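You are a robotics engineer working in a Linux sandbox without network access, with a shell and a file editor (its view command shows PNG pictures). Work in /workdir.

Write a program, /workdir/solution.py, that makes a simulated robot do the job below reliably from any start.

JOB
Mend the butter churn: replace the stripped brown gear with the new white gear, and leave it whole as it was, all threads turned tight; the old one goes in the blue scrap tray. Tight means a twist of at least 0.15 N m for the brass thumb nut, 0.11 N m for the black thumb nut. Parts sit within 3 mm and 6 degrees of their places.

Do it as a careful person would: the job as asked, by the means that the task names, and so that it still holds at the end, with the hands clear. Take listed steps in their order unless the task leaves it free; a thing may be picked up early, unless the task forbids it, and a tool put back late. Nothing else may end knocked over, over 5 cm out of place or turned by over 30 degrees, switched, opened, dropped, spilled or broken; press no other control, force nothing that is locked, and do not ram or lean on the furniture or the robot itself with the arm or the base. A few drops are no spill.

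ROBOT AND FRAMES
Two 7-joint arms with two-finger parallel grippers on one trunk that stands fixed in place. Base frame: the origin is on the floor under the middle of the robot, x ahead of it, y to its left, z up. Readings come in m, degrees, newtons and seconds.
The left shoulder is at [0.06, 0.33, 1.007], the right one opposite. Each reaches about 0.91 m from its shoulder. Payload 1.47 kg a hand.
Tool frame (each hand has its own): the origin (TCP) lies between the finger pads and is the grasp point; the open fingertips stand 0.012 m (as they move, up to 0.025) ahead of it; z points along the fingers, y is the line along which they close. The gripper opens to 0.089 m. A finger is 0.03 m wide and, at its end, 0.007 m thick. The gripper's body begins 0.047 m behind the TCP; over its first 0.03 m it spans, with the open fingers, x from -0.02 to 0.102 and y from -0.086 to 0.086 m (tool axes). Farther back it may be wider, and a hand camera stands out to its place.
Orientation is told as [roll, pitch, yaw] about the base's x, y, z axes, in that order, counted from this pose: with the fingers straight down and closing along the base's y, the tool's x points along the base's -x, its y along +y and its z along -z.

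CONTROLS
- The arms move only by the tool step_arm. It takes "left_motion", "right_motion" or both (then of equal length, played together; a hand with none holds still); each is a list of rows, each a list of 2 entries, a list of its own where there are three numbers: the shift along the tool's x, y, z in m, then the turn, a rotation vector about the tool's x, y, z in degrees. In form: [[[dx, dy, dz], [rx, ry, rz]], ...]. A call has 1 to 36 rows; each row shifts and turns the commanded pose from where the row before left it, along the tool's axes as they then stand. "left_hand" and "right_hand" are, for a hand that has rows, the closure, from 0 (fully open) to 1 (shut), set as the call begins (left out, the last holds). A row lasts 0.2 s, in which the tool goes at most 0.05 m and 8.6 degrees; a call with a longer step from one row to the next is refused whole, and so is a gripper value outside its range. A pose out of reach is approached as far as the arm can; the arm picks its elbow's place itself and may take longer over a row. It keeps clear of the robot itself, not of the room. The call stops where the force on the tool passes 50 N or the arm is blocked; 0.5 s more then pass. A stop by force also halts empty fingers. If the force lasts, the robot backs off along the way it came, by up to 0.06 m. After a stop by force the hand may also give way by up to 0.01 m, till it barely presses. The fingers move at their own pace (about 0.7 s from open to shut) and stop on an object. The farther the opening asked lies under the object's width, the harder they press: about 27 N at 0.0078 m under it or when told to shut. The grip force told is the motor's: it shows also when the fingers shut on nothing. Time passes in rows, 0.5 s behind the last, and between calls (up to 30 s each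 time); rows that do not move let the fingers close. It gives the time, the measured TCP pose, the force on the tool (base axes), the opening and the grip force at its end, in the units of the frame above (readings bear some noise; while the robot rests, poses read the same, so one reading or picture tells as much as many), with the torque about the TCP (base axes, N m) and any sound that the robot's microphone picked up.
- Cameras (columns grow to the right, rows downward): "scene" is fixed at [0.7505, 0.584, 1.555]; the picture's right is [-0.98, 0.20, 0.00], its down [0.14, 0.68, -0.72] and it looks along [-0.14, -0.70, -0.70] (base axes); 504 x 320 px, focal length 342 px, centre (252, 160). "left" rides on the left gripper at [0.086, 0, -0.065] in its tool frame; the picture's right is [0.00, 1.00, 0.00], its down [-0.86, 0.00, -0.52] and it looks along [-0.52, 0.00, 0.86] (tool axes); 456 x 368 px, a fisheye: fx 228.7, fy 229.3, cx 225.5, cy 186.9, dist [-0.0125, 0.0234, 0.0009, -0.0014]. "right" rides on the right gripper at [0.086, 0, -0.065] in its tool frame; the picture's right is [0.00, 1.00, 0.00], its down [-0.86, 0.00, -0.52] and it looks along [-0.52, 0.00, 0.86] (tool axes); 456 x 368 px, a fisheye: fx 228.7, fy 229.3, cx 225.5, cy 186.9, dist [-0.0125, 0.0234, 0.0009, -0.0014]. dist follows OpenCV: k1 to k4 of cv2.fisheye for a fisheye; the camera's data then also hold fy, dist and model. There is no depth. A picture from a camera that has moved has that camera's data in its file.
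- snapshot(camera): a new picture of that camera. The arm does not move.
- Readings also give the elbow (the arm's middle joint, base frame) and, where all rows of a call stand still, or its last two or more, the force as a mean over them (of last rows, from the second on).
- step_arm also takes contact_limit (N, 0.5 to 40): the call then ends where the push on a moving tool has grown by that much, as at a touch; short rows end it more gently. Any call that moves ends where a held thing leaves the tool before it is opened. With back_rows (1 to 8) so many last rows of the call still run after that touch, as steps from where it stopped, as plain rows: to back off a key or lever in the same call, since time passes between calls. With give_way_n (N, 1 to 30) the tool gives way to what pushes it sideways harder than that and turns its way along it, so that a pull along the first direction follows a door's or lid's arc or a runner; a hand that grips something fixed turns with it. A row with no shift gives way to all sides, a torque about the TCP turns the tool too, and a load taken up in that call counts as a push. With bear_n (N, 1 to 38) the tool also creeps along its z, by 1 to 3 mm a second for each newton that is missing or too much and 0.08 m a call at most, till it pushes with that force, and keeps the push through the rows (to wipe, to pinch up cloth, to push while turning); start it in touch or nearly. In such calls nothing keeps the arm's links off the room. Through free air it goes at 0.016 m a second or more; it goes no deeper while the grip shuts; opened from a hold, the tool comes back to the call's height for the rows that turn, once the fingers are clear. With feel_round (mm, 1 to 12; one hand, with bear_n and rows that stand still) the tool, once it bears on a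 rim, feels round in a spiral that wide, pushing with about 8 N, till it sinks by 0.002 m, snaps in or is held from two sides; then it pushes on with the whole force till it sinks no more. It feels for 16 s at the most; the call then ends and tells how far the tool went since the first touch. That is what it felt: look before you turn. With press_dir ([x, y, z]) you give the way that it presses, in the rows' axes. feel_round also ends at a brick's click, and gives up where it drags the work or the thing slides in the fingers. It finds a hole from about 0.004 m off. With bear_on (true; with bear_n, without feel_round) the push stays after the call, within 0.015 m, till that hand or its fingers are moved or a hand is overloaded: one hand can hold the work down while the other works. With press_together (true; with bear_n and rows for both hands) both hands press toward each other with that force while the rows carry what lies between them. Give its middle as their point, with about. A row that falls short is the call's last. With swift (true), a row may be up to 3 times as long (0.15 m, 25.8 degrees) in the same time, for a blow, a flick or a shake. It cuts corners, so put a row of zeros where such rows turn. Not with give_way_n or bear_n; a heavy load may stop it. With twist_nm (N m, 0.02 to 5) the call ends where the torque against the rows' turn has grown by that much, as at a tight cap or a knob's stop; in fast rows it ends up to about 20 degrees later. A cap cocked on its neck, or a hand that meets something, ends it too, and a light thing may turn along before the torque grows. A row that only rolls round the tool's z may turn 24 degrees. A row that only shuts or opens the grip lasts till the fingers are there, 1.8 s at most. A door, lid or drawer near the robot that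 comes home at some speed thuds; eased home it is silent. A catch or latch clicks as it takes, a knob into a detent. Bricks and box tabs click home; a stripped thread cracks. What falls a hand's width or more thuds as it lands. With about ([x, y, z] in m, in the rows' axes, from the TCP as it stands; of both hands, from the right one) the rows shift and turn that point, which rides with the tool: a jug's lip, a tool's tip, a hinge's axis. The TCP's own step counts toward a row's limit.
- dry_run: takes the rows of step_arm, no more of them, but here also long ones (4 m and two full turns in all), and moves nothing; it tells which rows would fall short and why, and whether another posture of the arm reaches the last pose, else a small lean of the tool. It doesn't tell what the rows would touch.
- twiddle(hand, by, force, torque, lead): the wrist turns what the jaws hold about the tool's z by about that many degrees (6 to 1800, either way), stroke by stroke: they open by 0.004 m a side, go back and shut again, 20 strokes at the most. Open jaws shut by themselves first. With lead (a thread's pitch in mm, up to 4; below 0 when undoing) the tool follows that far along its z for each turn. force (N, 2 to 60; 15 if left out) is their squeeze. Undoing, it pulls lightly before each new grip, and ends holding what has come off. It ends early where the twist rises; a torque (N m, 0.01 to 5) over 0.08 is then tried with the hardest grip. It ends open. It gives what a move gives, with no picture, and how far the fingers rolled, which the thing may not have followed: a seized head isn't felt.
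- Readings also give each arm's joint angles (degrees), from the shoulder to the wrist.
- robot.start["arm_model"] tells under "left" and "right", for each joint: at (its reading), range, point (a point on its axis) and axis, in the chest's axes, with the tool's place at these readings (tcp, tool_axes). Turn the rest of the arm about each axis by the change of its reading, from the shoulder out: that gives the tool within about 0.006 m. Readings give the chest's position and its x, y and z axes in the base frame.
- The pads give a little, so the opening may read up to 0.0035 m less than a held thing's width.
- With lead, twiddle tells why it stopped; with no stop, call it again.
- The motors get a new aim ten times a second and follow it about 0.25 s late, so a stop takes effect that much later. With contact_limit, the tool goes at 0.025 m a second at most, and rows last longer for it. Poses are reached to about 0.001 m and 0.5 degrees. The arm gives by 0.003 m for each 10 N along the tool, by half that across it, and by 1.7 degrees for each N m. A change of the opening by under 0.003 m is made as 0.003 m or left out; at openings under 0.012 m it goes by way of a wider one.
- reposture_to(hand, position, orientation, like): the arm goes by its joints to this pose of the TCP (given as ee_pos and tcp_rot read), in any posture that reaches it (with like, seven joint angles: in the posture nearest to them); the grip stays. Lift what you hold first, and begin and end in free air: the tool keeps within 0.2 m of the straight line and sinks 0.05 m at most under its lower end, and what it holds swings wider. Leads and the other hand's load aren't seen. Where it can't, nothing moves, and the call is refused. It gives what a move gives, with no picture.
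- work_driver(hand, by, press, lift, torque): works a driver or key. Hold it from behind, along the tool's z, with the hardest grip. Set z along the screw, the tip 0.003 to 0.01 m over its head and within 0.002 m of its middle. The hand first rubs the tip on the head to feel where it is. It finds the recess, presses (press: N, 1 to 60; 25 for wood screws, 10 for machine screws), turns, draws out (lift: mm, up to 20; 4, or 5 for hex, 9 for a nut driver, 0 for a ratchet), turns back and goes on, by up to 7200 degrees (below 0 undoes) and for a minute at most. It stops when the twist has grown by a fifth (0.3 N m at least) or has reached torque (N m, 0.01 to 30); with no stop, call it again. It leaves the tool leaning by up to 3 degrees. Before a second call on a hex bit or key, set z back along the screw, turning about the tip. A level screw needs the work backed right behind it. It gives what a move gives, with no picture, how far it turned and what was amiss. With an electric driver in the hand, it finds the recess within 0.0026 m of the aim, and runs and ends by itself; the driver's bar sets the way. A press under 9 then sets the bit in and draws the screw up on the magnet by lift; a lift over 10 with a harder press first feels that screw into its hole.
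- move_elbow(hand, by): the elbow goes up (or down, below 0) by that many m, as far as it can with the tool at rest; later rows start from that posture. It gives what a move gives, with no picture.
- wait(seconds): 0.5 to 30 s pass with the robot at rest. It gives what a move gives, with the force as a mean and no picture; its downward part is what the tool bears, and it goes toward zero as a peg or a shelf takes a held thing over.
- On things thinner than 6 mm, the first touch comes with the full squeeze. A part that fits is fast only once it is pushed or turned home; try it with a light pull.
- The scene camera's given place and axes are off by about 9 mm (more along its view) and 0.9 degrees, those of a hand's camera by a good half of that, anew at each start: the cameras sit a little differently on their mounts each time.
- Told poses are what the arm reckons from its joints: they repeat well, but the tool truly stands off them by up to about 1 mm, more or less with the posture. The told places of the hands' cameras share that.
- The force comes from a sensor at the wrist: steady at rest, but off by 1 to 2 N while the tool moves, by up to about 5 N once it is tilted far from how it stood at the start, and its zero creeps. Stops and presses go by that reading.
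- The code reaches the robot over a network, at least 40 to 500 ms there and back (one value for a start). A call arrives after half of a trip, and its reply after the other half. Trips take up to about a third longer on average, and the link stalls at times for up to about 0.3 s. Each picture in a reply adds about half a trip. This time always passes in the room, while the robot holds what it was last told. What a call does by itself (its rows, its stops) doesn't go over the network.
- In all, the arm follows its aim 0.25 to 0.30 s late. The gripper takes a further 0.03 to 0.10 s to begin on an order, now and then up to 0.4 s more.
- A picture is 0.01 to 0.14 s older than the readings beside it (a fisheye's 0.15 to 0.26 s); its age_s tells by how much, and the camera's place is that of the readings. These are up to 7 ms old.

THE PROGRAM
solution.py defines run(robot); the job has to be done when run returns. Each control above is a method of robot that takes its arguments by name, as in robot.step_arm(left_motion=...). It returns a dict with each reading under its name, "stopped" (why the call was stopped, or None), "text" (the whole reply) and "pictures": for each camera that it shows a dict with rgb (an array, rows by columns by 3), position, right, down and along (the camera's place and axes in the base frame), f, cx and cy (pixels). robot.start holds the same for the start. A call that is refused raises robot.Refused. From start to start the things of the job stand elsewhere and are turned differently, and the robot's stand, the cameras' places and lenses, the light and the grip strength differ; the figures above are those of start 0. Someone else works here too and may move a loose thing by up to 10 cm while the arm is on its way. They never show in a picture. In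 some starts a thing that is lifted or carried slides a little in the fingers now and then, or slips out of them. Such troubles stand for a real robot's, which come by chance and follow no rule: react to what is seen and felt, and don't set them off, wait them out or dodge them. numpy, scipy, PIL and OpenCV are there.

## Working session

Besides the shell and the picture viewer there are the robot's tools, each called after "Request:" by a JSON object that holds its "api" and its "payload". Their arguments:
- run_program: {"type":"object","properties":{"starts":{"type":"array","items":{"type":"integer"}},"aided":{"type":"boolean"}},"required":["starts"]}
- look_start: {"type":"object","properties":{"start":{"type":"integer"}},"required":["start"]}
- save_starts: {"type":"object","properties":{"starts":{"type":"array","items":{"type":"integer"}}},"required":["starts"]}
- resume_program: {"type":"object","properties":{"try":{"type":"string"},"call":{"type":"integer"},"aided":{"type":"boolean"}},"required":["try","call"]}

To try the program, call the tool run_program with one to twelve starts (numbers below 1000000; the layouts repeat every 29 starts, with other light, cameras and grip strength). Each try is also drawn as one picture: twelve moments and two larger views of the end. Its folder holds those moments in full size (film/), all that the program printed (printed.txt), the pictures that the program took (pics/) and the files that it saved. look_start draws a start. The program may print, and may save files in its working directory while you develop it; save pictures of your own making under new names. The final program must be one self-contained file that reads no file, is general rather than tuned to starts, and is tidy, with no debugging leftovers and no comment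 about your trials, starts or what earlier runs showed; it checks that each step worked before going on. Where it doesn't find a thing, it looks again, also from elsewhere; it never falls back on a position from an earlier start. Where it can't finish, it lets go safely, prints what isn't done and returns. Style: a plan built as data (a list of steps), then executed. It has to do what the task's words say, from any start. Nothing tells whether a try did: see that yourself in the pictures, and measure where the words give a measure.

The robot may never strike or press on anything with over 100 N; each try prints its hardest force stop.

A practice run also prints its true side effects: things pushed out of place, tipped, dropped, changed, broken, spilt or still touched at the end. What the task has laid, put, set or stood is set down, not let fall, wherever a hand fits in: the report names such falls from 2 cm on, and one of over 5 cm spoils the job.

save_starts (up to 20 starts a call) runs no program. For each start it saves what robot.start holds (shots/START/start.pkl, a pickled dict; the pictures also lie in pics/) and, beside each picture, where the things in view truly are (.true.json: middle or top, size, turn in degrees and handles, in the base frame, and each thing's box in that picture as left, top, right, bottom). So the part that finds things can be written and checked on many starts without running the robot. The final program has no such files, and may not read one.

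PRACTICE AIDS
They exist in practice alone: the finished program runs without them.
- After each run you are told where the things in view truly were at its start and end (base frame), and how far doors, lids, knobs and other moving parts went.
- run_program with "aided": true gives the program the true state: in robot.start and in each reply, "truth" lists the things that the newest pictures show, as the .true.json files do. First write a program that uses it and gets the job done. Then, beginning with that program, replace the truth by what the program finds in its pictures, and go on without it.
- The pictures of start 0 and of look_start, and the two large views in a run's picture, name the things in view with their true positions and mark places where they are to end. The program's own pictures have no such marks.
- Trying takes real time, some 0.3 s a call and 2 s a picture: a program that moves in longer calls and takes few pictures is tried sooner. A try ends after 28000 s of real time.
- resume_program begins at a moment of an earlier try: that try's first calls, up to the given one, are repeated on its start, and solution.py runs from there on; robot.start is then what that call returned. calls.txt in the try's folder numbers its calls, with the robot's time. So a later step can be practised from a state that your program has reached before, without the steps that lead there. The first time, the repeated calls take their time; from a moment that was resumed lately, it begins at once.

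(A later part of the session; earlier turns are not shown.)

```bash
cd /workdir && cat src/e_room.py src/f_eyes.py
```

```text
# ---------------------------------------------------------------- room to move

CELL = 0.005
MAP_LOW, MAP_HIGH = np.array([0.25, -1.0]), np.array([1.3, 1.0])
MARGIN = 0.015          # wanted between the arm and everything else
ROOMY = 0.012           # needed where the place can be chosen
LEAST_GAP = 0.003
ALL_ROUND = np.arange(0.0, 360.0, 10.0)


@dataclass(frozen=True)
class Grip:
    """A way to hold a thing: with the fingers tilted, and drawn back so that only their tips take it."""
    hand: Hand
    tilt: float = 0.0
    back: float = 0.0

    @property
    def reach(self):
        """About how far from the shoulder it has a thing on the table."""
        return self.hand.upper + self.hand.fore + self.hand.offset - 0.012 + 0.22 * np.sin(np.radians(self.tilt))


class Room:
    """The table top and what stands on and round it; finds poses and paths that keep clear."""

    def __init__(self, things):
        self.things = things
        self.table_z = self.inland = self.open = self.wall = None

    def cells(self):
        return grid(MAP_LOW, MAP_HIGH, CELL, self.table_z)

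    def map_table(self, views):
        """Takes the wood that the views show for the table top.  Behind and beside it things may stand."""
        cells = self.cells()
        wood = np.max([view.plan("wood", cells) for view in views], 0) > 0.5
        labels, _ = ndimage.label(ndimage.binary_opening(wood, iterations=4))
        table = (labels == 1 + np.argmax(np.bincount(labels.ravel())[1:])).astype(np.uint8)
        hull = cv2.fillConvexPoly(np.zeros_like(table), cv2.convexHull(cv2.findNonZero(table)), 1)
        for thing in self.standing():
            table[norm(cells[..., :2] - thing.place[:2]) < thing.radius + 0.025] = 1
        table = ndimage.binary_fill_holes(table & hull)
        beside = ~table.any(0) & table.any(1)[:, None]
        blocked = ~table & (np.maximum.accumulate(table, 0) | beside)
        self.inland = CELL * ndimage.distance_transform_edt(table)
        self.open = CELL * (ndimage.distance_transform_edt(~blocked) - ndimage.distance_transform_edt(blocked))
        self.wall = cells[0, table.sum(0) > 20, 1].min()

    @staticmethod
    def read(field, points):
        index = (points[..., :2] - MAP_LOW) / CELL
        return ndimage.map_coordinates(field, [index[..., 0], index[..., 1]], order=1, mode="nearest")

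    def standing(self, ignore=()):
        return [thing for thing in self.things.values()
                if thing.place is not None and thing.where not in ("hand", "lost") and thing not in ignore]

    def gaps(self, hand, poses, opening, load, ignore=()):
        """For many poses: how far arm, hand and load stay from everything, and from the end of the reach."""
        spare, centres, radii = hand.spheres(poses, opening, load)
        height = centres[..., 2] - self.table_z
        board = 0.94 * self.read(self.open, centres - 0.35 * height[..., None] * [1.0, 0.0, 0.0])
        gap = np.min([np.maximum(board, height - 0.3), centres[..., 1] - self.wall, height + 0.05], 0)
        for thing in self.standing(ignore):
            near = norm(centres - thing.place[:3] - thing.height / 2 * UP) < thing.radius + thing.height / 2 + 0.1
            gap[near] = np.minimum(gap[near], thing.distance(centres[near]))
        return np.minimum(np.minimum((gap - radii).min(1), 3 * spare), 0.05)

    def access(self, hand, poses, thing, load=NO_LOAD):
        """The gaps of open fingers that come down on a thing, or leave it, at these poses."""
        opening, tray = wide_for(thing), self.things["tray"]
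        ignore = [thing, tray] if norm(poses[0, :2] - tray.place[:2]) < 0.02 else [thing]
        ways = np.vstack([poses, backed(poses, 0.03), backed(poses, 0.06), shifted(poses, dz=0.03)])
        return self.gaps(hand, ways, opening, load, ignore).reshape(4, -1).min(0)

    def route(self, hand, goal, opening, ignore=()):
        """Poses that lead the hand to the goal by a short and clear way, or None."""
        def gaps(poses):
            return self.gaps(hand, poses, opening, hand.load, ignore)

        def vias(pose):
            inward = unit((hand.shoulder - pose[:3]) * [1, 1, 0])
            heights = {max(pose[2], z) for z in (pose[2] + 0.02, *(self.table_z + np.arange(0.12, 0.45, 0.06)))}
            poses = np.array([np.r_[(pose[:3] + pull * inward)[:2], z, pose[3:]]
                              for z in sorted({pose[2], *heights}) for pull in (0.0, 0.04, 0.09, 0.16)])
            return [0] + [k for k in np.flatnonzero(gaps(poses) > LEAST_GAP) if k], poses

        def length(a, b):
            return max(norm(b[:3] - a[:3]), 0.002 * norm(b[3:] - a[3:])) + 0.3 * norm(b[:3] - a[:3])

        def penalty(a, b):
            key = (a.tobytes(), b.tobytes())
            if key not in known:
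                poses = sampled([a, b], 0.01, 6.0)
                gap = gaps(poses)
                away = np.stack([norm(poses[:, :3] - end[:3]) for end in (start, goal)], 1)
                need = np.minimum(MARGIN, np.min(ends - 0.001 + 0.2 * away, 1))
                risky = np.any(gap < np.minimum(need, LEAST_GAP))
                off_table = (self.read(self.inland, poses) < 0.02).mean() * length(a, b) * (hand.held is not None)
                known[key] = np.inf if risky else 40 * np.max(need - gap, initial=0) + 2 * off_table
            return known[key]

        start, known, best = hand.aim, {}, (np.inf, None)
        ends = gaps(np.array([start, goal]))
        (firsts, leaving), (seconds, arriving) = vias(start), vias(goal)
        paths = [[start, leaving[i], arriving[k], goal] for i, k in product(firsts, seconds)]
        for cost, path in sorted(((sum(map(length, p, p[1:])), p) for p in paths), key=lambda pair: pair[0]):
            for a, b in [path[:2], path[2:], path[1:3]]:
                cost += penalty(a, b) if cost < best[0] else 0.0
            best = min(best, (cost, path[1:]), key=lambda pair: pair[0])
        return best[1]

    def viewpoint(self, hand, thing, points, yaw, height):
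        """A pose, near a yaw, from which the hand's camera sees these points of a thing from about overhead."""
        target = (points.min(0) + points.max(0)) / 2
        radial = unit((target - hand.shoulder) * [1, 1, 0])
        turn, lean, aside, back, extra = np.array(list(product(
            np.arange(-90, 91, 22.5), (0, 12, 24, 36), (0.02, 0.05, 0.09), (0, 0.04, 0.09, 0.15), (0, 0.04)))).T
        poses = np.c_[np.zeros((len(turn), 3)), hand.wrist_yaw(target, yaw + turn), lean[:, None] * radial[:2]]
        offset = -aside[:, None] * heading(poses[:, 3]) - back[:, None] * radial
        eyes = target + offset + (height + extra)[:, None] * UP
        poses[:, :3] = eyes - axes_of(poses) @ CAMERA_AT
        rays = np.einsum("nki,nij->nkj", points - eyes[:, None], axes_of(poses))
        angles = np.degrees(np.arctan2(-rays[..., 0], rays[..., 2]))
        cut = np.mean((angles < -11) | (angles > free_view(hand) - 2) | (np.abs(rays[..., 1]) > rays[..., 2]), 1)
        sight = points[None, ::4, None] + np.linspace(0, 1, 12)[:, None] * (eyes[:, None] - points[::4])[:, :, None]
        others = [t for t in self.standing([thing]) if thing.where != "churn" and t.name == "churn"]
        hidden = sum(np.any(t.distance(sight) < 0.012, 2).mean(1) for t in others)
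        cost = 8 * (cut + hidden) + 10 * norm(offset) + lean / 40 + np.abs(turn) / 60 + 5 * extra
        cost[self.gaps(hand, poses, hand.opening, hand.load) < MARGIN] = np.inf
        if not np.isfinite(cost.min()):
            raise Trouble(f"the {hand.side} hand can't get a view of the {thing.name}")
        return poses[np.argmin(cost)]

    def grasp(self, grip, thing, place, need=ROOMY, yaws=ALL_ROUND):
        """The best pose with which a grip takes or leaves a thing at a place, and the room there; else None."""
        hand, yaws = grip.hand, grip.hand.wrist_yaw(place, np.asarray(yaws, float))
        poses = tool_pose(np.tile(point_of(place, z=thing.grip_z), (len(yaws), 1)), yaws, np.full(len(yaws), grip.tilt))
        poses = backed(poses, grip.back)
        tips = tips_ahead(thing.width) * np.cos(np.radians(grip.tilt)) + 0.015 * np.sin(np.radians(grip.tilt))
        poses[:, 2] = np.maximum(poses[:, 2], place[2] + tips + 0.002)
        gaps = self.access(hand, poses, thing, hand.load if hand.held is thing else NO_LOAD)
        best = np.argmax(np.minimum(gaps, 0.03) - np.abs(yaws - hand.outward(place)) / 18000 - (gaps < need))
        return (poses[best], min(gaps[best], 0.03)) if gaps[best] >= need else (None, 0.0)

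    def spots(self, thing, near, grips):
        """Free places on the table that these grips may reach, the best first."""
        spots = self.cells()[::3, ::3].reshape(-1, 3)
        inland = self.read(self.inland, spots) - 0.6 * thing.radius
        spare = np.min([grip.reach - norm(spots[:, :2] - grip.hand.shoulder[:2]) for grip in grips], 0)
        cost = 0.5 * norm(spots[:, :2] - near[:2]) + 2 * np.maximum(0.05 - inland, 0) + 2 * np.maximum(0.035 - spare, 0)
        cost[(inland < 0.02) | (spare < 0)] = np.inf
        for other in self.standing([thing]):
            distance = np.min([other.distance(spots + z * UP) for z in (0.0, 0.16)], 0) - 0.6 * thing.radius
            wanted = 0.1 if other.height > 0.05 else 0.05
            cost += np.where(distance > 0.025, 2 * np.maximum(wanted - distance, 0), np.inf)
        best = np.argsort(cost)[:np.isfinite(cost).sum()]
        return np.c_[spots, np.zeros(len(spots))][np.r_[best[:80], best[80::3]]]


def wide_for(thing):
    return min(thing.width + 0.026, 0.086)


def free_view(hand):
    """The angle from the fingers' direction up to which neither they nor their load hide the view."""
    rays = hand.load[:, :3] - CAMERA_AT
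    return float(np.min(np.degrees(np.arctan2(-rays[:, 0], rays[:, 2])) - 2, initial=FREE_VIEW))
# ---------------------------------------------------------------- finding the things

SURVEY = [(0.57, -0.33, 30.0), (0.57, -0.11, 30.0), (0.57, 0.11, 30.0),     # x, y and tilt of the right hand
          (0.68, 0.02, 40.0), (0.70, -0.18, 40.0), (0.70, -0.34, 40.0), (0.48, -0.2, 30.0)]
SEEN = 0.42             # the least score of a thing that is there


class Scout:
    """Moves the hands through free air and keeps the things' places up to date."""

    def __init__(self, robot):
        self.robot, self.things = robot, make_things()
        self.churn, self.tray = self.things["churn"], self.things["tray"]
        self.cover, self.crank = self.things["cover"], self.things["crank"]
        self.left, self.right = Hand(robot, "left"), Hand(robot, "right")
        self.room, self.upright = Room(self.things), Grip(self.right)
        self.crank_turn, self.overviews = 0.0, []

    def check(self, hand, stopped=None):
        """Makes sure that a move went through and that the hand still has its load."""
        thing = hand.held
        if thing and abs(hand.opening - thing.width) > 0.005:
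            hand.give_up("lost")
            hand.grip(wide_for(thing))
            hand.feel(0.03, 5, step=0.005)
            raise Trouble(f"the {thing.name} has slipped out of the {hand.side} hand")
        if stopped:
            raise Trouble(f"the {hand.side} hand was stopped: {stopped}")

    def go(self, hand, goal, opening=None, ignore=(), settle=0):
        other = self.left if hand is self.right else self.right
        if goal is not hand.rest and norm(other.aim[:3] - other.rest[:3]) > 0.01:
            self.go(other, other.rest)
        path = self.room.route(hand, goal, max(hand.opening, opening or 0.0), ignore)
        if path is None:
            raise Trouble(f"the {hand.side} hand has no clear way")
        self.check(hand, hand.move(*path, opening=opening, settle=settle))

    def snap(self, hand):
        return View(self.robot.snapshot(camera=hand.side)["pictures"][hand.side], hand.mount, free_view(hand))

    def marks(self, thing):
        if thing is not self.churn:
            return thing.marks
        nuts = [Mark(cylinder(nut.width, nut.seat[1], nut.seat[1] + nut.height, nut.seat[0]), nut.marks[0].colour, 0.2, "")
                for nut in self.things.values() if nut.pitch and nut.where == "churn"]
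        return Mark(COVERED if self.cover.where == "churn" else HOUSING, "red", 0.9, "far"), *nuts

    def seat_of(self, thing):
        turn = self.crank_turn if thing is self.crank else 0.0
        return np.r_[point_of(self.churn.place, *thing.seat), self.churn.place[3] + turn]

    def note(self, thing, place):
        """Notes a thing's place, and that of what it carries."""
        for other in self.things.values():
            if thing is self.tray and other.where == "tray":
                other.place[:2] += place[:2] - thing.place[:2]
        thing.place = place
        for other in self.things.values():
            if thing is self.churn and other.where == "churn":
                other.place = self.seat_of(other)

    def spot(self, thing, views, cells):
        """Looks for a thing on the table in these views; gives its place, or None."""
        carried = [t for t in self.things.values() if t.where == thing.name]
        for view in views:
            view.hide([] if thing is self.churn else self.room.standing([thing, *carried]))
        allowed = True if self.room.inland is None else self.room.read(self.room.inland, cells) > 0
        yaws = [0.0] if thing.round else np.arange(0.0, 180.0 if thing is self.tray else 360.0, 7.5)
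        if thing is self.churn and thing.place is not None:
            yaws = thing.place[3] + np.arange(-60.0, 61.0, 7.5)
        score, place = search(views, self.marks(thing), cells, yaws, allowed)
        return place if score > SEEN else None

    def overview(self, index):
        x, y, tilt = SURVEY[index]
        pose = tool_pose(np.array([x, y, self.right.shoulder[2] + 0.14]), 180.0, tilt)
        if self.room.inland is None:
            self.check(self.right, self.right.move(pose, settle=1))
        else:
            self.go(self.right, pose, settle=1)
        return self.snap(self.right)

    def survey(self):
        """Looks over the table for its height and extent, the churn, the tray and the new gear."""
        views = self.overviews = [self.overview(index) for index in range(3)]

        def agreement(z):
            blue = np.sort([view.plan("blue", grid(MAP_LOW, MAP_HIGH, 0.01, z)) for view in views], 0)
            return blue[-2].sum() / (blue[-1].sum() + 10)

        self.room.table_z = max(np.arange(0.5, 0.95, 0.01), key=agreement) - TRAY.top / 2
        self.find(self.churn, views)
        place, _ = fit(views, self.marks(self.churn), self.churn.place, free=(0, 1, 2, 3), spans=(8, 5, 3, 2))
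        self.room.table_z = place[2]
        self.note(self.churn, place)
        self.read_table()

    def read_table(self):
        self.find(self.tray, self.overviews)
        self.room.map_table(self.overviews)
        self.find(self.things["white gear"], self.overviews)

    def find(self, thing, views=()):
        """Searches the whole table, in the given views and then from more and more viewpoints."""
        views = list(views)
        for index in range(len(views), len(SURVEY) + 1):
            place = self.spot(thing, views, self.room.cells()) if len(views) > 1 else None
            if place is not None:
                return self.note(thing, place)
            views += [self.overview(index)] if index < len(SURVEY) else []
        raise Trouble(f"the {thing.name} is nowhere to be seen")

    def locate(self, hand, thing, yaw=None, height=0.19):
        """Takes a close look at a thing, till it is seen where it was last noted; gives that view."""
        marks = self.marks(thing)
        for _ in range(4):
            points = placed(np.vstack([mark.solid.shell(0.012) for mark in marks if mark.edge]), thing.place)
            wanted = hand.outward(thing.place) if yaw is None else yaw
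            self.go(hand, self.room.viewpoint(hand, thing, points, wanted, height), settle=1)
            view = self.snap(hand)
            place = self.spot(thing, [view], grid(thing.place - 0.19, thing.place + 0.19, 0.002, self.room.table_z))
            if place is None:
                self.find(thing)
                continue
            moved = norm(place[:2] - thing.place[:2])
            place, share = fit([view], marks, place, free=(0, 1) if thing.round else (0, 1, 3))
            self.note(thing, place)
            if moved < 0.02 and (share > 0.3 or not hand.calibrated):
                return view
        raise Trouble(f"the {thing.name} can't be made out")

    def in_place(self, hand, thing):
        """Whether the hand's camera, from where it is, sees a thing's outline where it was noted."""
        place, share = fit([self.snap(hand)], thing.marks, thing.place, spans=(12, 6, 3))
        print("in_place", place - thing.place, share)
        return share > 0.3 and norm(place[:2] - thing.place[:2]) < 0.012

    def calibrate(self, hand, thing, free=(0, 1, 3)):
        """Finds how the hand's camera sits on its mount, from several views of one thing."""
        views, places = [], []
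        for turn, height in ((0, 0.3), (-80, 0.19), (0, 0.17), (80, 0.19)):
            views.append(self.locate(hand, thing, hand.outward(thing.place) + turn, height))
            places.append(thing.place[:2])
        place, share = fit(views, self.marks(thing), thing.place, free, (16, 10, 6, 3, 1.5, 1.5), calibrate=True)
        if share < 0.55 or np.ptp(places, axis=0).max() > 0.03:
            hand.mount[:] = 0
            raise Trouble(f"the views of the {thing.name} don't agree")
        self.note(thing, place)
        hand.calibrated = True
        return views
```

```bash
cd /workdir && cat src/g_job.py
```

```text
# ---------------------------------------------------------------- handling things on the table

TILTS = (0.0, 8.0, 16.0, 24.0, 31.0, 38.0, 45.0)
CLEAR = 0.016           # between a carried part and what it passes over
NEEDS = (ROOMY + 0.008, ROOMY, 2 * LEAST_GAP)       # room round a free spot, from the wished to the least


class Handler(Scout):
    """Picks things up and sets them down."""

    def seize(self, hand, thing):
        if "churn" in (thing.name, thing.where):
            hand.comply(6, opening=0.0)
        else:
            hand.grip(0.0)
        if abs(hand.opening - thing.width) > 0.003:
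            self.release(hand, thing)
            raise Trouble(f"the {hand.side} hand has missed the {thing.name}")

    def release(self, hand, thing, back=0.03):
        hand.grip(wide_for(thing))
        self.check(hand, hand.move(backed(hand.aim, back)))

    def come_down(self, hand, thing, pose, distance):
        """Brings the open fingers round a thing."""
        self.go(hand, backed(pose, distance), opening=wide_for(thing), settle=1)
        if hand.move(pose, step=0.005, contact_limit=5, settle=1):
            hand.move(backed(hand.aim, distance))
            raise Trouble(f"something is in the way of the fingers at the {thing.name}")

    def grasp(self, way, thing, need=LEAST_GAP):
        """The pose with which a thing on the table is taken, and the room there."""
        turns = ALL_ROUND if thing.round else self.turns_for(thing) if way == self.upright else np.array([0.0, 180.0])
        return self.room.grasp(way, thing, thing.place, need, turns + (0.0 if thing.round else thing.place[3]))

    def turns_for(self, thing):
        """The hand's yaws against a thing's own with which the wrist can have it on the churn."""
        seat = self.seat_of(thing)
        return np.array([turn for turn in (0.0, 180.0)
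                         if abs(wrap(seat[3] + turn - self.right.outward(seat))) <= WRIST_RANGE + 8])

    def pick(self, way, thing):
        hand = way.hand
        if not hand.calibrated:
            self.calibrate(hand, self.tray)
        pose, _ = self.grasp(way, thing)
        self.locate(hand, thing, None if pose is None else pose[3], 0.16)
        pose, _ = self.grasp(way, thing)
        if pose is None:
            raise Trouble(f"the {hand.side} hand can't get at the {thing.name}")
        self.come_down(hand, thing, pose, min(thing.height, 0.04) + 0.015)
        self.seize(hand, thing)
        if thing.pitch and not way.tilt:
            self.centre(hand, thing)
        hand.take(thing, way)
        hand.hold[1] = 0.0
        self.check(hand, hand.move(shifted(hand.aim, dz=0.025), step=0.0125))

    def centre(self, hand, nut):
        """Centres a nut between the fingers by a second grip across the first, where there is room to turn."""
        for turn in (90, -90, 60, -60):
            goal = shifted(hand.aim, yaw=turn)
            if self.room.access(hand, sampled([hand.aim, goal], 1.0, 10.0), nut).min() > 2 * LEAST_GAP:
                hand.grip(nut.width + 0.012)
                hand.roll(goal[3])
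                self.seize(hand, nut)
                nut.place[:2] = hand.pose[:2]
                return

    def hover_over(self, hand, place, need=LEAST_GAP):
        """The pose that has the held thing a little over a place, if there is room and a way there."""
        pose, _ = self.room.grasp(hand.way, hand.held, place, need)
        if pose is None:
            return None
        pose = shifted(hand.pose_for(place, pose[3]), dz=hand.held.slack + CLEAR)
        return pose if self.room.route(hand, pose, hand.opening) else None

    def put(self, hand, place, where="table"):
        """Sets the held thing down by touch."""
        thing, pose = hand.held, self.hover_over(hand, place)
        if pose is None:
            raise Trouble(f"the {hand.side} hand can't get to the {where}")
        self.go(hand, pose)
        touched = hand.feel(-thing.slack - CLEAR - 0.008, 3, step=0.004)
        self.check(hand)
        rests = touched and hand.held_place[2] < place[2] + thing.slack + 0.002
        if not rests or (where == "tray" and not self.in_place(hand, self.tray)):
            hand.move(shifted(pose, dz=0.01))
            raise Trouble(f"the {thing.name} doesn't come to rest where it should")
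        hand.give_up(where)
        thing.place[2] = place[2]
        self.release(hand, thing, min(thing.height, 0.04) + 0.015)

    def free_spots(self, thing, near, *ways):
        """Spots where all these grips have room for a thing, and that room; roomy ones first."""
        for need, spot in product(NEEDS, self.room.spots(thing, near, ways)):
            if all(self.room.grasp(way, thing, spot, need)[1] for way in ways):
                yield spot, need

    def lay_aside(self, hand, near, *ways):
        """Sets what the hand holds on a free spot, from where its own grip and these others can take it again."""
        for spot, need in self.free_spots(hand.held, near, hand.way, *ways):
            if self.hover_over(hand, spot, need) is not None:
                return self.put(hand, spot)
        raise Trouble(f"there is no room for the {hand.held.name}")

    def ways(self, thing, place=None, need=LEAST_GAP):
        """The grips that can take a thing where it is, or else have it at a place, each with its merit."""
        merits, backs = {}, (0.0, 0.012) if thing.tall else (0.0,)
        for hand, tilt, back in product((self.right, self.left), TILTS, backs):
            way = Grip(hand, tilt, back)
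            _, room = self.grasp(way, thing, need) if place is None else self.room.grasp(way, thing, place, need)
            if room:
                merits[way] = 1000 * room - 0.3 * tilt - 600 * back - 4 * (not hand.calibrated)
        return merits

    def relay(self, thing, firsts, lasts):
        """The best of the shortest chains of grips from the first ones to the last, each sharing a spot with the next."""
        def meet(a, b):
            if (a, b) not in known:
                known[a, b] = any(self.free_spots(thing, thing.place, a, b))
            return known[a, b]

        known, bridges = {}, [[]] + [[Grip(self.right, tilt)] for tilt in TILTS[3::2]]
        ends = sorted(product(firsts, lasts), key=lambda ends: -firsts[ends[0]] - lasts[ends[1]])
        chains = [[a] for a, b in ends if a == b] + [[a, *bridge, b] for bridge in bridges for a, b in ends[:6]]
        for chain in chains:
            if all(map(meet, chain, chain[1:])):
                return chain
        raise Trouble(f"the {thing.name} can't be brought where it has to go")

    def hand_on(self, thing, chain, near):
        """Passes a thing along a chain of grips, by way of the table, till it stands ready for the last one."""
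        for way, following in zip(chain, chain[1:]):
            if thing.where != "hand":
                self.pick(way, thing)
            self.lay_aside(way.hand, near, following)


# ---------------------------------------------------------------- the job

CHURN_MOVES = sorted(product((0.0, -0.04), (0.0, -0.05, 0.05), (0.0,), (0.0, -30.0, 30.0, -55.0, 55.0)),
                     key=lambda move: norm(move[:2]) + abs(move[3]) / 800)
THREAD_TURNS = 6.0      # from a nut's first catch to its seat
ASTRIDE = 0.012         # an opening that has room for the post
STEADYING = 12          # newtons down on a nut that is turned, so that the churn doesn't slide or rock
STROKE_RATE = 9.5       # degrees a row; slow enough for the hand to give way, so that the churn stands still


class Job(Handler):
    """The steps of the repair.  Each can be begun again after trouble, from the state that the things are in."""

    def __init__(self, robot):
        super().__init__(robot)
        self.churn_home, self.crank_home = None, 0.0

    def get_ready(self):
        for hand in (self.left, self.right):
            hand.straighten()

    def take_measure(self):
        """Calibrates the right camera on the churn, and feels the churn's height."""
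        views = self.calibrate(self.right, self.churn, free=(0, 1, 2, 3))
        place = self.churn.place + [0, 0, self.feel_top(self.things["black nut"], 0.02), 0]
        self.room.table_z = place[2]
        self.note(self.churn, fit(views, self.marks(self.churn), place, spans=(3, 1.5, 1.5), calibrate=True)[0])
        self.read_table()
        self.read_crank()
        self.crank_home = self.crank_turn

    def feel_top(self, thing, doubt=0.012):
        """Touches a part on the churn with the fingertips, astride its post; tells how far it is above its seat."""
        hand = self.right
        top = point_of(self.seat_of(thing), *thing.face) + tips_ahead(ASTRIDE) * UP
        pose = tool_pose(top + doubt * UP, hand.wrist_yaw(top, hand.aim[3]))
        self.go(hand, pose, opening=ASTRIDE, ignore=[thing], settle=1)
        touched = hand.feel(-2 * doubt, 2.5, step=0.0015)
        above = hand.pose[2] - top[2]
        hand.move(pose)
        if not touched:
            raise Trouble(f"the {thing.name} isn't felt")
        return above

    def read_crank(self):
        """Notes which way the crank points on the churn, from a view in which it lies across."""
        middle = self.right.outward(self.churn.place)
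        view = self.locate(self.right, self.churn, middle + wrap(self.crank.place[3] + 90 - middle, 180.0))
        seat, marks = self.seat_of(self.crank), self.crank.marks
        cells = grid(seat - 0.1, seat + 0.1, 0.002, seat[2])
        _, place = search([view], marks, cells, np.arange(0.0, 360.0, 5.0), norm(cells - seat[:3]) < 0.002)
        place, _ = fit([view], marks, np.r_[seat[:3], place[3]], free=(3,))
        self.crank_turn = wrap(place[3] - self.churn.place[3])
        self.note(self.churn, self.churn.place)

    def seat_pose(self, thing, yaw, above=0.0):
        position = point_of(self.seat_of(thing), z=thing.grip_z + above)
        return tool_pose(position, self.right.wrist_yaw(position, yaw))

    # ------------------------------------------------------------ taking apart

    def remove(self, name):
        thing = self.things[name]
        if thing.where == "churn":
            self.take_off(thing)
        for hand in (self.right, self.left):
            if hand.held is thing:
                self.lay_aside(hand, self.churn.place + [-0.03, -0.17, 0.0, 0.0])

    def scrap(self, name):
        """Takes a gear off the churn and stands it in the tray, by way of the table where the tray is far."""
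        gear = self.things[name]
        holder = self.left if self.left.held else self.right
        if gear.where == "hand":
            self.locate(holder, self.tray, height=0.22)
        firsts = {"churn": {self.upright: 0}, "hand": {holder.way: 0}}.get(gear.where) or self.ways(gear)
        chain = self.relay(gear, firsts, self.ways(gear, self.tray_floor()))
        hand = chain[-1].hand
        if gear.where == "churn":
            if len(chain) == 1:
                self.locate(hand, self.tray, height=0.22)
            self.take_off(gear)
        self.hand_on(gear, chain, self.tray.place)
        if gear.where == "table":
            if hand.calibrated:
                self.locate(hand, self.tray, height=0.22)
            self.pick(chain[-1], gear)
        self.put(hand, self.tray_floor(), "tray")

    def tray_floor(self):
        return self.tray.place + [0.0, 0.0, TRAY_FLOOR, 0.0]

    def take_off(self, thing):
        hand = self.right
        if thing is self.crank:
            self.read_crank()
        else:
            self.locate(hand, self.churn)
        seat = self.seat_of(thing)
        above = max(self.feel_top(thing), 0.0) if thing.pitch else 0.0
        yaw = hand.outward(seat) - 65.0 * bool(thing.pitch) if thing.round else seat[3] + self.turns_for(thing)[0]
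        self.come_down(hand, thing, self.seat_pose(thing, yaw, above), min(thing.height, 0.035) + 0.004)
        self.seize(hand, thing)
        if thing.pitch:
            self.unscrew(thing, above / thing.pitch)
        thing.place[2] = hand.pose[2] - thing.grip_z
        hand.take(thing, self.upright)
        start = hand.aim
        stuck = hand.feel(seat[2] + thing.lift + CLEAR - thing.place[2], 8, step=0.005)
        self.check(hand)
        if stuck:
            hand.move(start, step=0.005, contact_limit=8)
            hand.give_up("churn")
            self.release(hand, thing)
            raise Trouble(f"the {thing.name} doesn't come off")

    # ------------------------------------------------------------ threads

    def follow(self, nut):
        """Corrects a nut's place along the line on which the fingers have centred on it."""
        pose = self.right.pose
        line = heading(pose[3] + 90.0)
        nut.place[:3] += line * dot(pose[:3] - nut.place[:3], line)

    def regrip(self, nut, yaw, turns):
        """Takes a new hold of a nut that is so many turns from its seat; tells the wrist's twist without it."""
        hand = self.right
        self.follow(nut)
        nut.place[2] = self.seat_of(nut)[2] + max(turns, 0.0) * nut.pitch
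        hand.grip(nut.width + 0.012)
        hand.aim = hand.pose
        hand.move(np.r_[hand.aim[:2], nut.place[2] + nut.grip_z + 0.001, hand.aim[3:]])
        hand.roll(yaw)
        hand.move(tool_pose(point_of(nut.place, z=nut.grip_z + 0.001), yaw), settle=2)
        idle = hand.reading("ft_torque")[2]
        self.seize(hand, nut)
        self.follow(nut)
        return idle

    def on_thread(self):
        """Tugs lightly at the nut in the hand."""
        hand, start = self.right, self.right.aim
        fast = hand.feel(0.005, 3.5, step=0.0007)
        if fast:
            hand.move(start)
        return fast

    def unscrew(self, nut, turns):
        hand = self.right
        middle = hand.outward(hand.aim)
        while turns < 2 * THREAD_TURNS:
            self.regrip(nut, middle - WRIST_RANGE, turns)
            hand.roll(middle + WRIST_RANGE, STROKE_RATE, 3, give_way_n=1)
            turns += WRIST_RANGE / 180
            if turns > THREAD_TURNS - 1.5 and not self.on_thread():
                return
        self.release(hand, nut)
        raise Trouble(f"the {nut.name} doesn't come off its thread")

    def start_thread(self, nut):
        """Turns the held nut under a light push till its thread has caught."""
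        hand = self.right
        middle, start = hand.outward(hand.aim), hand.aim
        for _ in range(3):
            cocked = hand.roll(middle - WRIST_RANGE, STROKE_RATE, 3, give_way_n=1, bear_n=4, twist_nm=0.08)
            self.check(hand)
            if not cocked and self.on_thread():
                return
            hand.roll(middle + WRIST_RANGE, STROKE_RATE, 3, give_way_n=1)
        hand.feel(start[2] + 0.012 - hand.aim[2], 8)
        raise Trouble(f"the {nut.name} doesn't catch its thread")

    def screw_down(self, nut):
        hand, turns = self.right, THREAD_TURNS - WRIST_RANGE / 180
        middle = hand.outward(hand.aim)
        while turns > -4:
            self.regrip(nut, middle + WRIST_RANGE, turns)
            seated = hand.roll(middle - WRIST_RANGE, STROKE_RATE, 3, give_way_n=1, bear_n=STEADYING, twist_nm=0.08)
            turns -= WRIST_RANGE / 180
            if seated and self.tighten(nut, self.regrip(nut, middle + 60, turns)):
                return
        self.release(hand, nut)
        raise Trouble(f"the {nut.name} doesn't get tight")

    def tighten(self, nut, idle):
        """Turns on in small steps till the wrist reads well over the twist asked for; tells whether it got there."""
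        hand, twists = self.right, [0.0]
        while len(twists) < 10:
            hand.roll(hand.aim[3] - 4, rate=2, settle=2, bear_n=STEADYING)
            twists.append(hand.reading("ft_torque")[2] - idle)
            if min(twists[-2:]) >= nut.tight + 0.045:
                break
        print("twists", np.array(twists))
        return max(twists) >= nut.tight + 0.025

    # ------------------------------------------------------------ putting together

    def install(self, name):
        thing, hand = self.things[name], self.right
        self.remove(name)
        if thing is self.crank:
            self.square_gear()
        if self.cover.where != "churn":
            self.make_way(thing)
        if not self.grasp(self.upright, thing, 2 * LEAST_GAP)[1]:
            self.hand_on(thing, self.relay(thing, self.ways(thing), {self.upright: 0}), thing.place)
        seat = self.seat_of(thing)
        self.locate(hand, self.churn, hand.outward(seat) + 45.0 * bool(thing.pitch) if thing.round
                    else seat[3] + self.turns_for(thing)[0])
        self.pick(self.upright, thing)
        self.insert(thing)
        if thing.pitch:
            self.start_thread(thing)
            hand.give_up("churn")
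            self.screw_down(thing)
        else:
            hand.comply(8, bear_n=8)
            hand.give_up("churn")
        self.note(self.churn, self.churn.place + np.r_[thing.place[:2] - self.seat_of(thing)[:2], 0.0, 0.0])
        self.release(hand, thing, min(thing.height, 0.035) + 0.004)
        above = self.feel_top(thing)
        print("above", name, round(above * 1000, 1))
        if above > 0.002:
            raise Trouble(f"the {thing.name} isn't down on its seat")

    def insert(self, thing):
        """Lowers the held thing into its seat.  Where it stands on the post, the likeliest other place is tried.

        After a near miss the hole's lead-in nudges the hand toward the right place.
        """
        hand, seat = self.right, self.seat_of(thing)
        yaw = hand.outward(seat) + WRIST_RANGE * bool(thing.pitch) if thing.round else seat[3] - hand.hold[3]
        home = hand.pose_for(seat, hand.wrist_yaw(seat, yaw))
        self.go(hand, shifted(home, dz=thing.lift + CLEAR), settle=2)
        force, play, nudge = (3, 0.0006, 0.9) if thing.pitch else (9, 0.001, 0.5)
        offsets = grid([-0.005] * 2, [0.0051] * 2, 0.0001)[..., :2]
        belief = prior = bell(norm(offsets), 0.0014)
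        top = thing.lift
        for _ in range(12):
            tried, idle = hand.pose[:2] - home[:2], hand.reading("force")[:2]
            touched = hand.feel(home[2] - 0.011 - hand.aim[2], force, step=0.002 if thing.pitch else 0.004)
            self.check(hand)
            height = hand.pose[2] - home[2]
            if not touched or height < -0.004:
                break
            if height < (top - 0.0025 if thing.pitch else thing.slack):
                return
            if height > top + 0.002:        # it has slid in the fingers: it may have been in the hole before
                top, belief = height, prior
            miss = norm(offsets - tried)
            lead_in = nudge * unit(offsets - tried) * ramp(miss, 0.0021, 0.0015)[..., None]
            agreement = bell(norm(hand.reading("force")[:2] - idle - lead_in), 0.35)
            belief = belief * (0.05 + ramp(miss, 0.7 * play, 1.4 * play)) * (0.1 + agreement)
            chance = ndimage.gaussian_filter(belief, 0.6 * play / 0.0001)
            offset = offsets[np.unravel_index(np.argmax(chance), chance.shape)]
            self.check(hand, hand.move(shifted(home, *tried, dz=top + 0.005), step=0.01))
            self.check(hand, hand.move(shifted(home, *offset, dz=top + 0.005), settle=2))
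        hand.feel(home[2] + top + CLEAR - hand.aim[2], 8, step=0.005)
        raise Trouble(f"the {thing.name} doesn't go on")

    def square_gear(self):
        """Turns the gear's square so that its flats lie as the crank's will."""
        hand, gear = self.right, self.things["white gear"]
        self.locate(hand, self.churn)
        self.crank_turn = self.crank_home
        seat = self.seat_of(gear)
        yaw = hand.outward(seat) + wrap(self.seat_of(self.crank)[3] - hand.outward(seat), 90.0)
        pose = tool_pose(point_of(seat, z=SQUARE.bottom + 0.002 + tips_ahead(SQUARE.width)), yaw)
        self.come_down(hand, gear, pose, 0.03)
        if hand.grip(0.0) > SQUARE.width + 0.0015:
            hand.grip(0.032)
            hand.roll(yaw + 40)
            hand.grip(0.0)
            hand.roll(yaw, rate=10)
        flat = abs(hand.opening - SQUARE.width) < 0.0015
        self.release(hand, gear)
        if not flat:
            raise Trouble("the fingers don't find the flats of the gear")

    def point_crank(self):
        """Turns the crank back by its hub if it no longer points as it did."""
        hand, crank = self.right, self.crank
        for _ in range(3):
            self.read_crank()
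            off = wrap(self.crank_turn - self.crank_home)
            print("! crank", round(off, 1))
            if abs(off) < 4:
                return
            self.come_down(hand, crank, self.seat_pose(crank, crank.place[3] + self.turns_for(crank)[0]), 0.04)
            self.seize(hand, crank)
            hand.roll(hand.aim[3] - off, STROKE_RATE, 3, give_way_n=1, twist_nm=0.1)
            self.release(hand, crank, 0.04)
        raise Trouble("the crank doesn't point as it did")

    # ------------------------------------------------------------ moving the churn

    def make_way(self, thing):
        """Moves the open churn as little as will do, if it keeps the hands from a thing."""
        churn, start = self.churn, self.churn.place
        if self.grasp(self.upright, thing, 2 * LEAST_GAP)[1] or self.ways(thing, need=ROOMY):
            return
        for place in start + CHURN_MOVES[1:]:
            churn.place = place
            helps = self.churn_fits() and self.ways(thing, need=ROOMY)
            churn.place = start
            if helps:
                self.churn_home = start if self.churn_home is None else self.churn_home
                return self.shift_churn(place)

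    def churn_fits(self):
        """Whether the churn stands free on the table where it is noted, with its post in reach."""
        points = placed(self.churn.shell(0.01), self.churn.place)
        others = [thing for thing in self.room.standing([self.churn]) if thing.where != "churn"]
        over_post = self.seat_pose(self.things["black nut"], 180.0, 0.025)
        return (self.room.read(self.room.inland, points).min() > 0.01
                and all(other.distance(points).min() > MARGIN for other in others)
                and self.right.limbs(over_post[None])[0][0] > 0)

    def shift_churn(self, place):
        """Lifts the open churn by its housing, just clear of the table, and stands it at a place close by."""
        hand, churn = self.right, self.churn
        self.locate(hand, churn)
        move = np.r_[place[:3] - churn.place[:3], wrap(place[3] - churn.place[3])]
        yaw = hand.outward(place) + wrap(place[3] - move[3] / 2 - hand.outward(place), 180.0) - move[3] / 2
        self.come_down(hand, churn, tool_pose(point_of(churn.place, z=churn.grip_z), yaw), 0.05)
        self.seize(hand, churn)
        start, end = hand.aim, shifted(hand.aim, *move)
        stopped = hand.move(shifted(start, dz=0.009), shifted(end, dz=0.009), end, step=0.003, turn=3.0)
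        self.note(churn, churn.place + (hand.aim - start)[:4] * [1, 1, 0, 1])
        self.release(hand, churn, 0.05)
        self.check(hand, stopped)

    def restore_churn(self):
        if self.churn_home is not None:
            self.shift_churn(self.churn_home)

    # ------------------------------------------------------------ after trouble, and at the end

    def recover(self):
        """Looks for what has slipped out of a hand."""
        for thing in self.things.values():
            if thing.where == "lost":
                self.retrieve(thing)

    def retrieve(self, thing):
        if norm(thing.place[:2] - self.seat_of(thing)[:2]) < 0.006:
            thing.where = "churn"
            return self.note(self.churn, self.churn.place)
        thing.place[2] = self.room.table_z
        self.locate(self.right, thing)
        thing.where = "table"

    def empty_hands(self):
        for hand in (self.left, self.right):
            if hand.held:
                self.lay_aside(hand, hand.aim)

    def let_go(self):
        """Lowers what a hand still holds till it rests on something, and opens the fingers."""
        for hand in (self.left, self.right):
            if hand.held:
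                hand.feel(self.room.table_z - 0.01 - hand.held_place[2], 3, step=0.005)
                hand.give_up("table")
            hand.grip(min(hand.opening + 0.02, FULL_OPENING))
            hand.feel(0.03, 5, step=0.005)

    def clear_hands(self):
        for hand in (self.left, self.right):
            self.go(hand, hand.rest)
```

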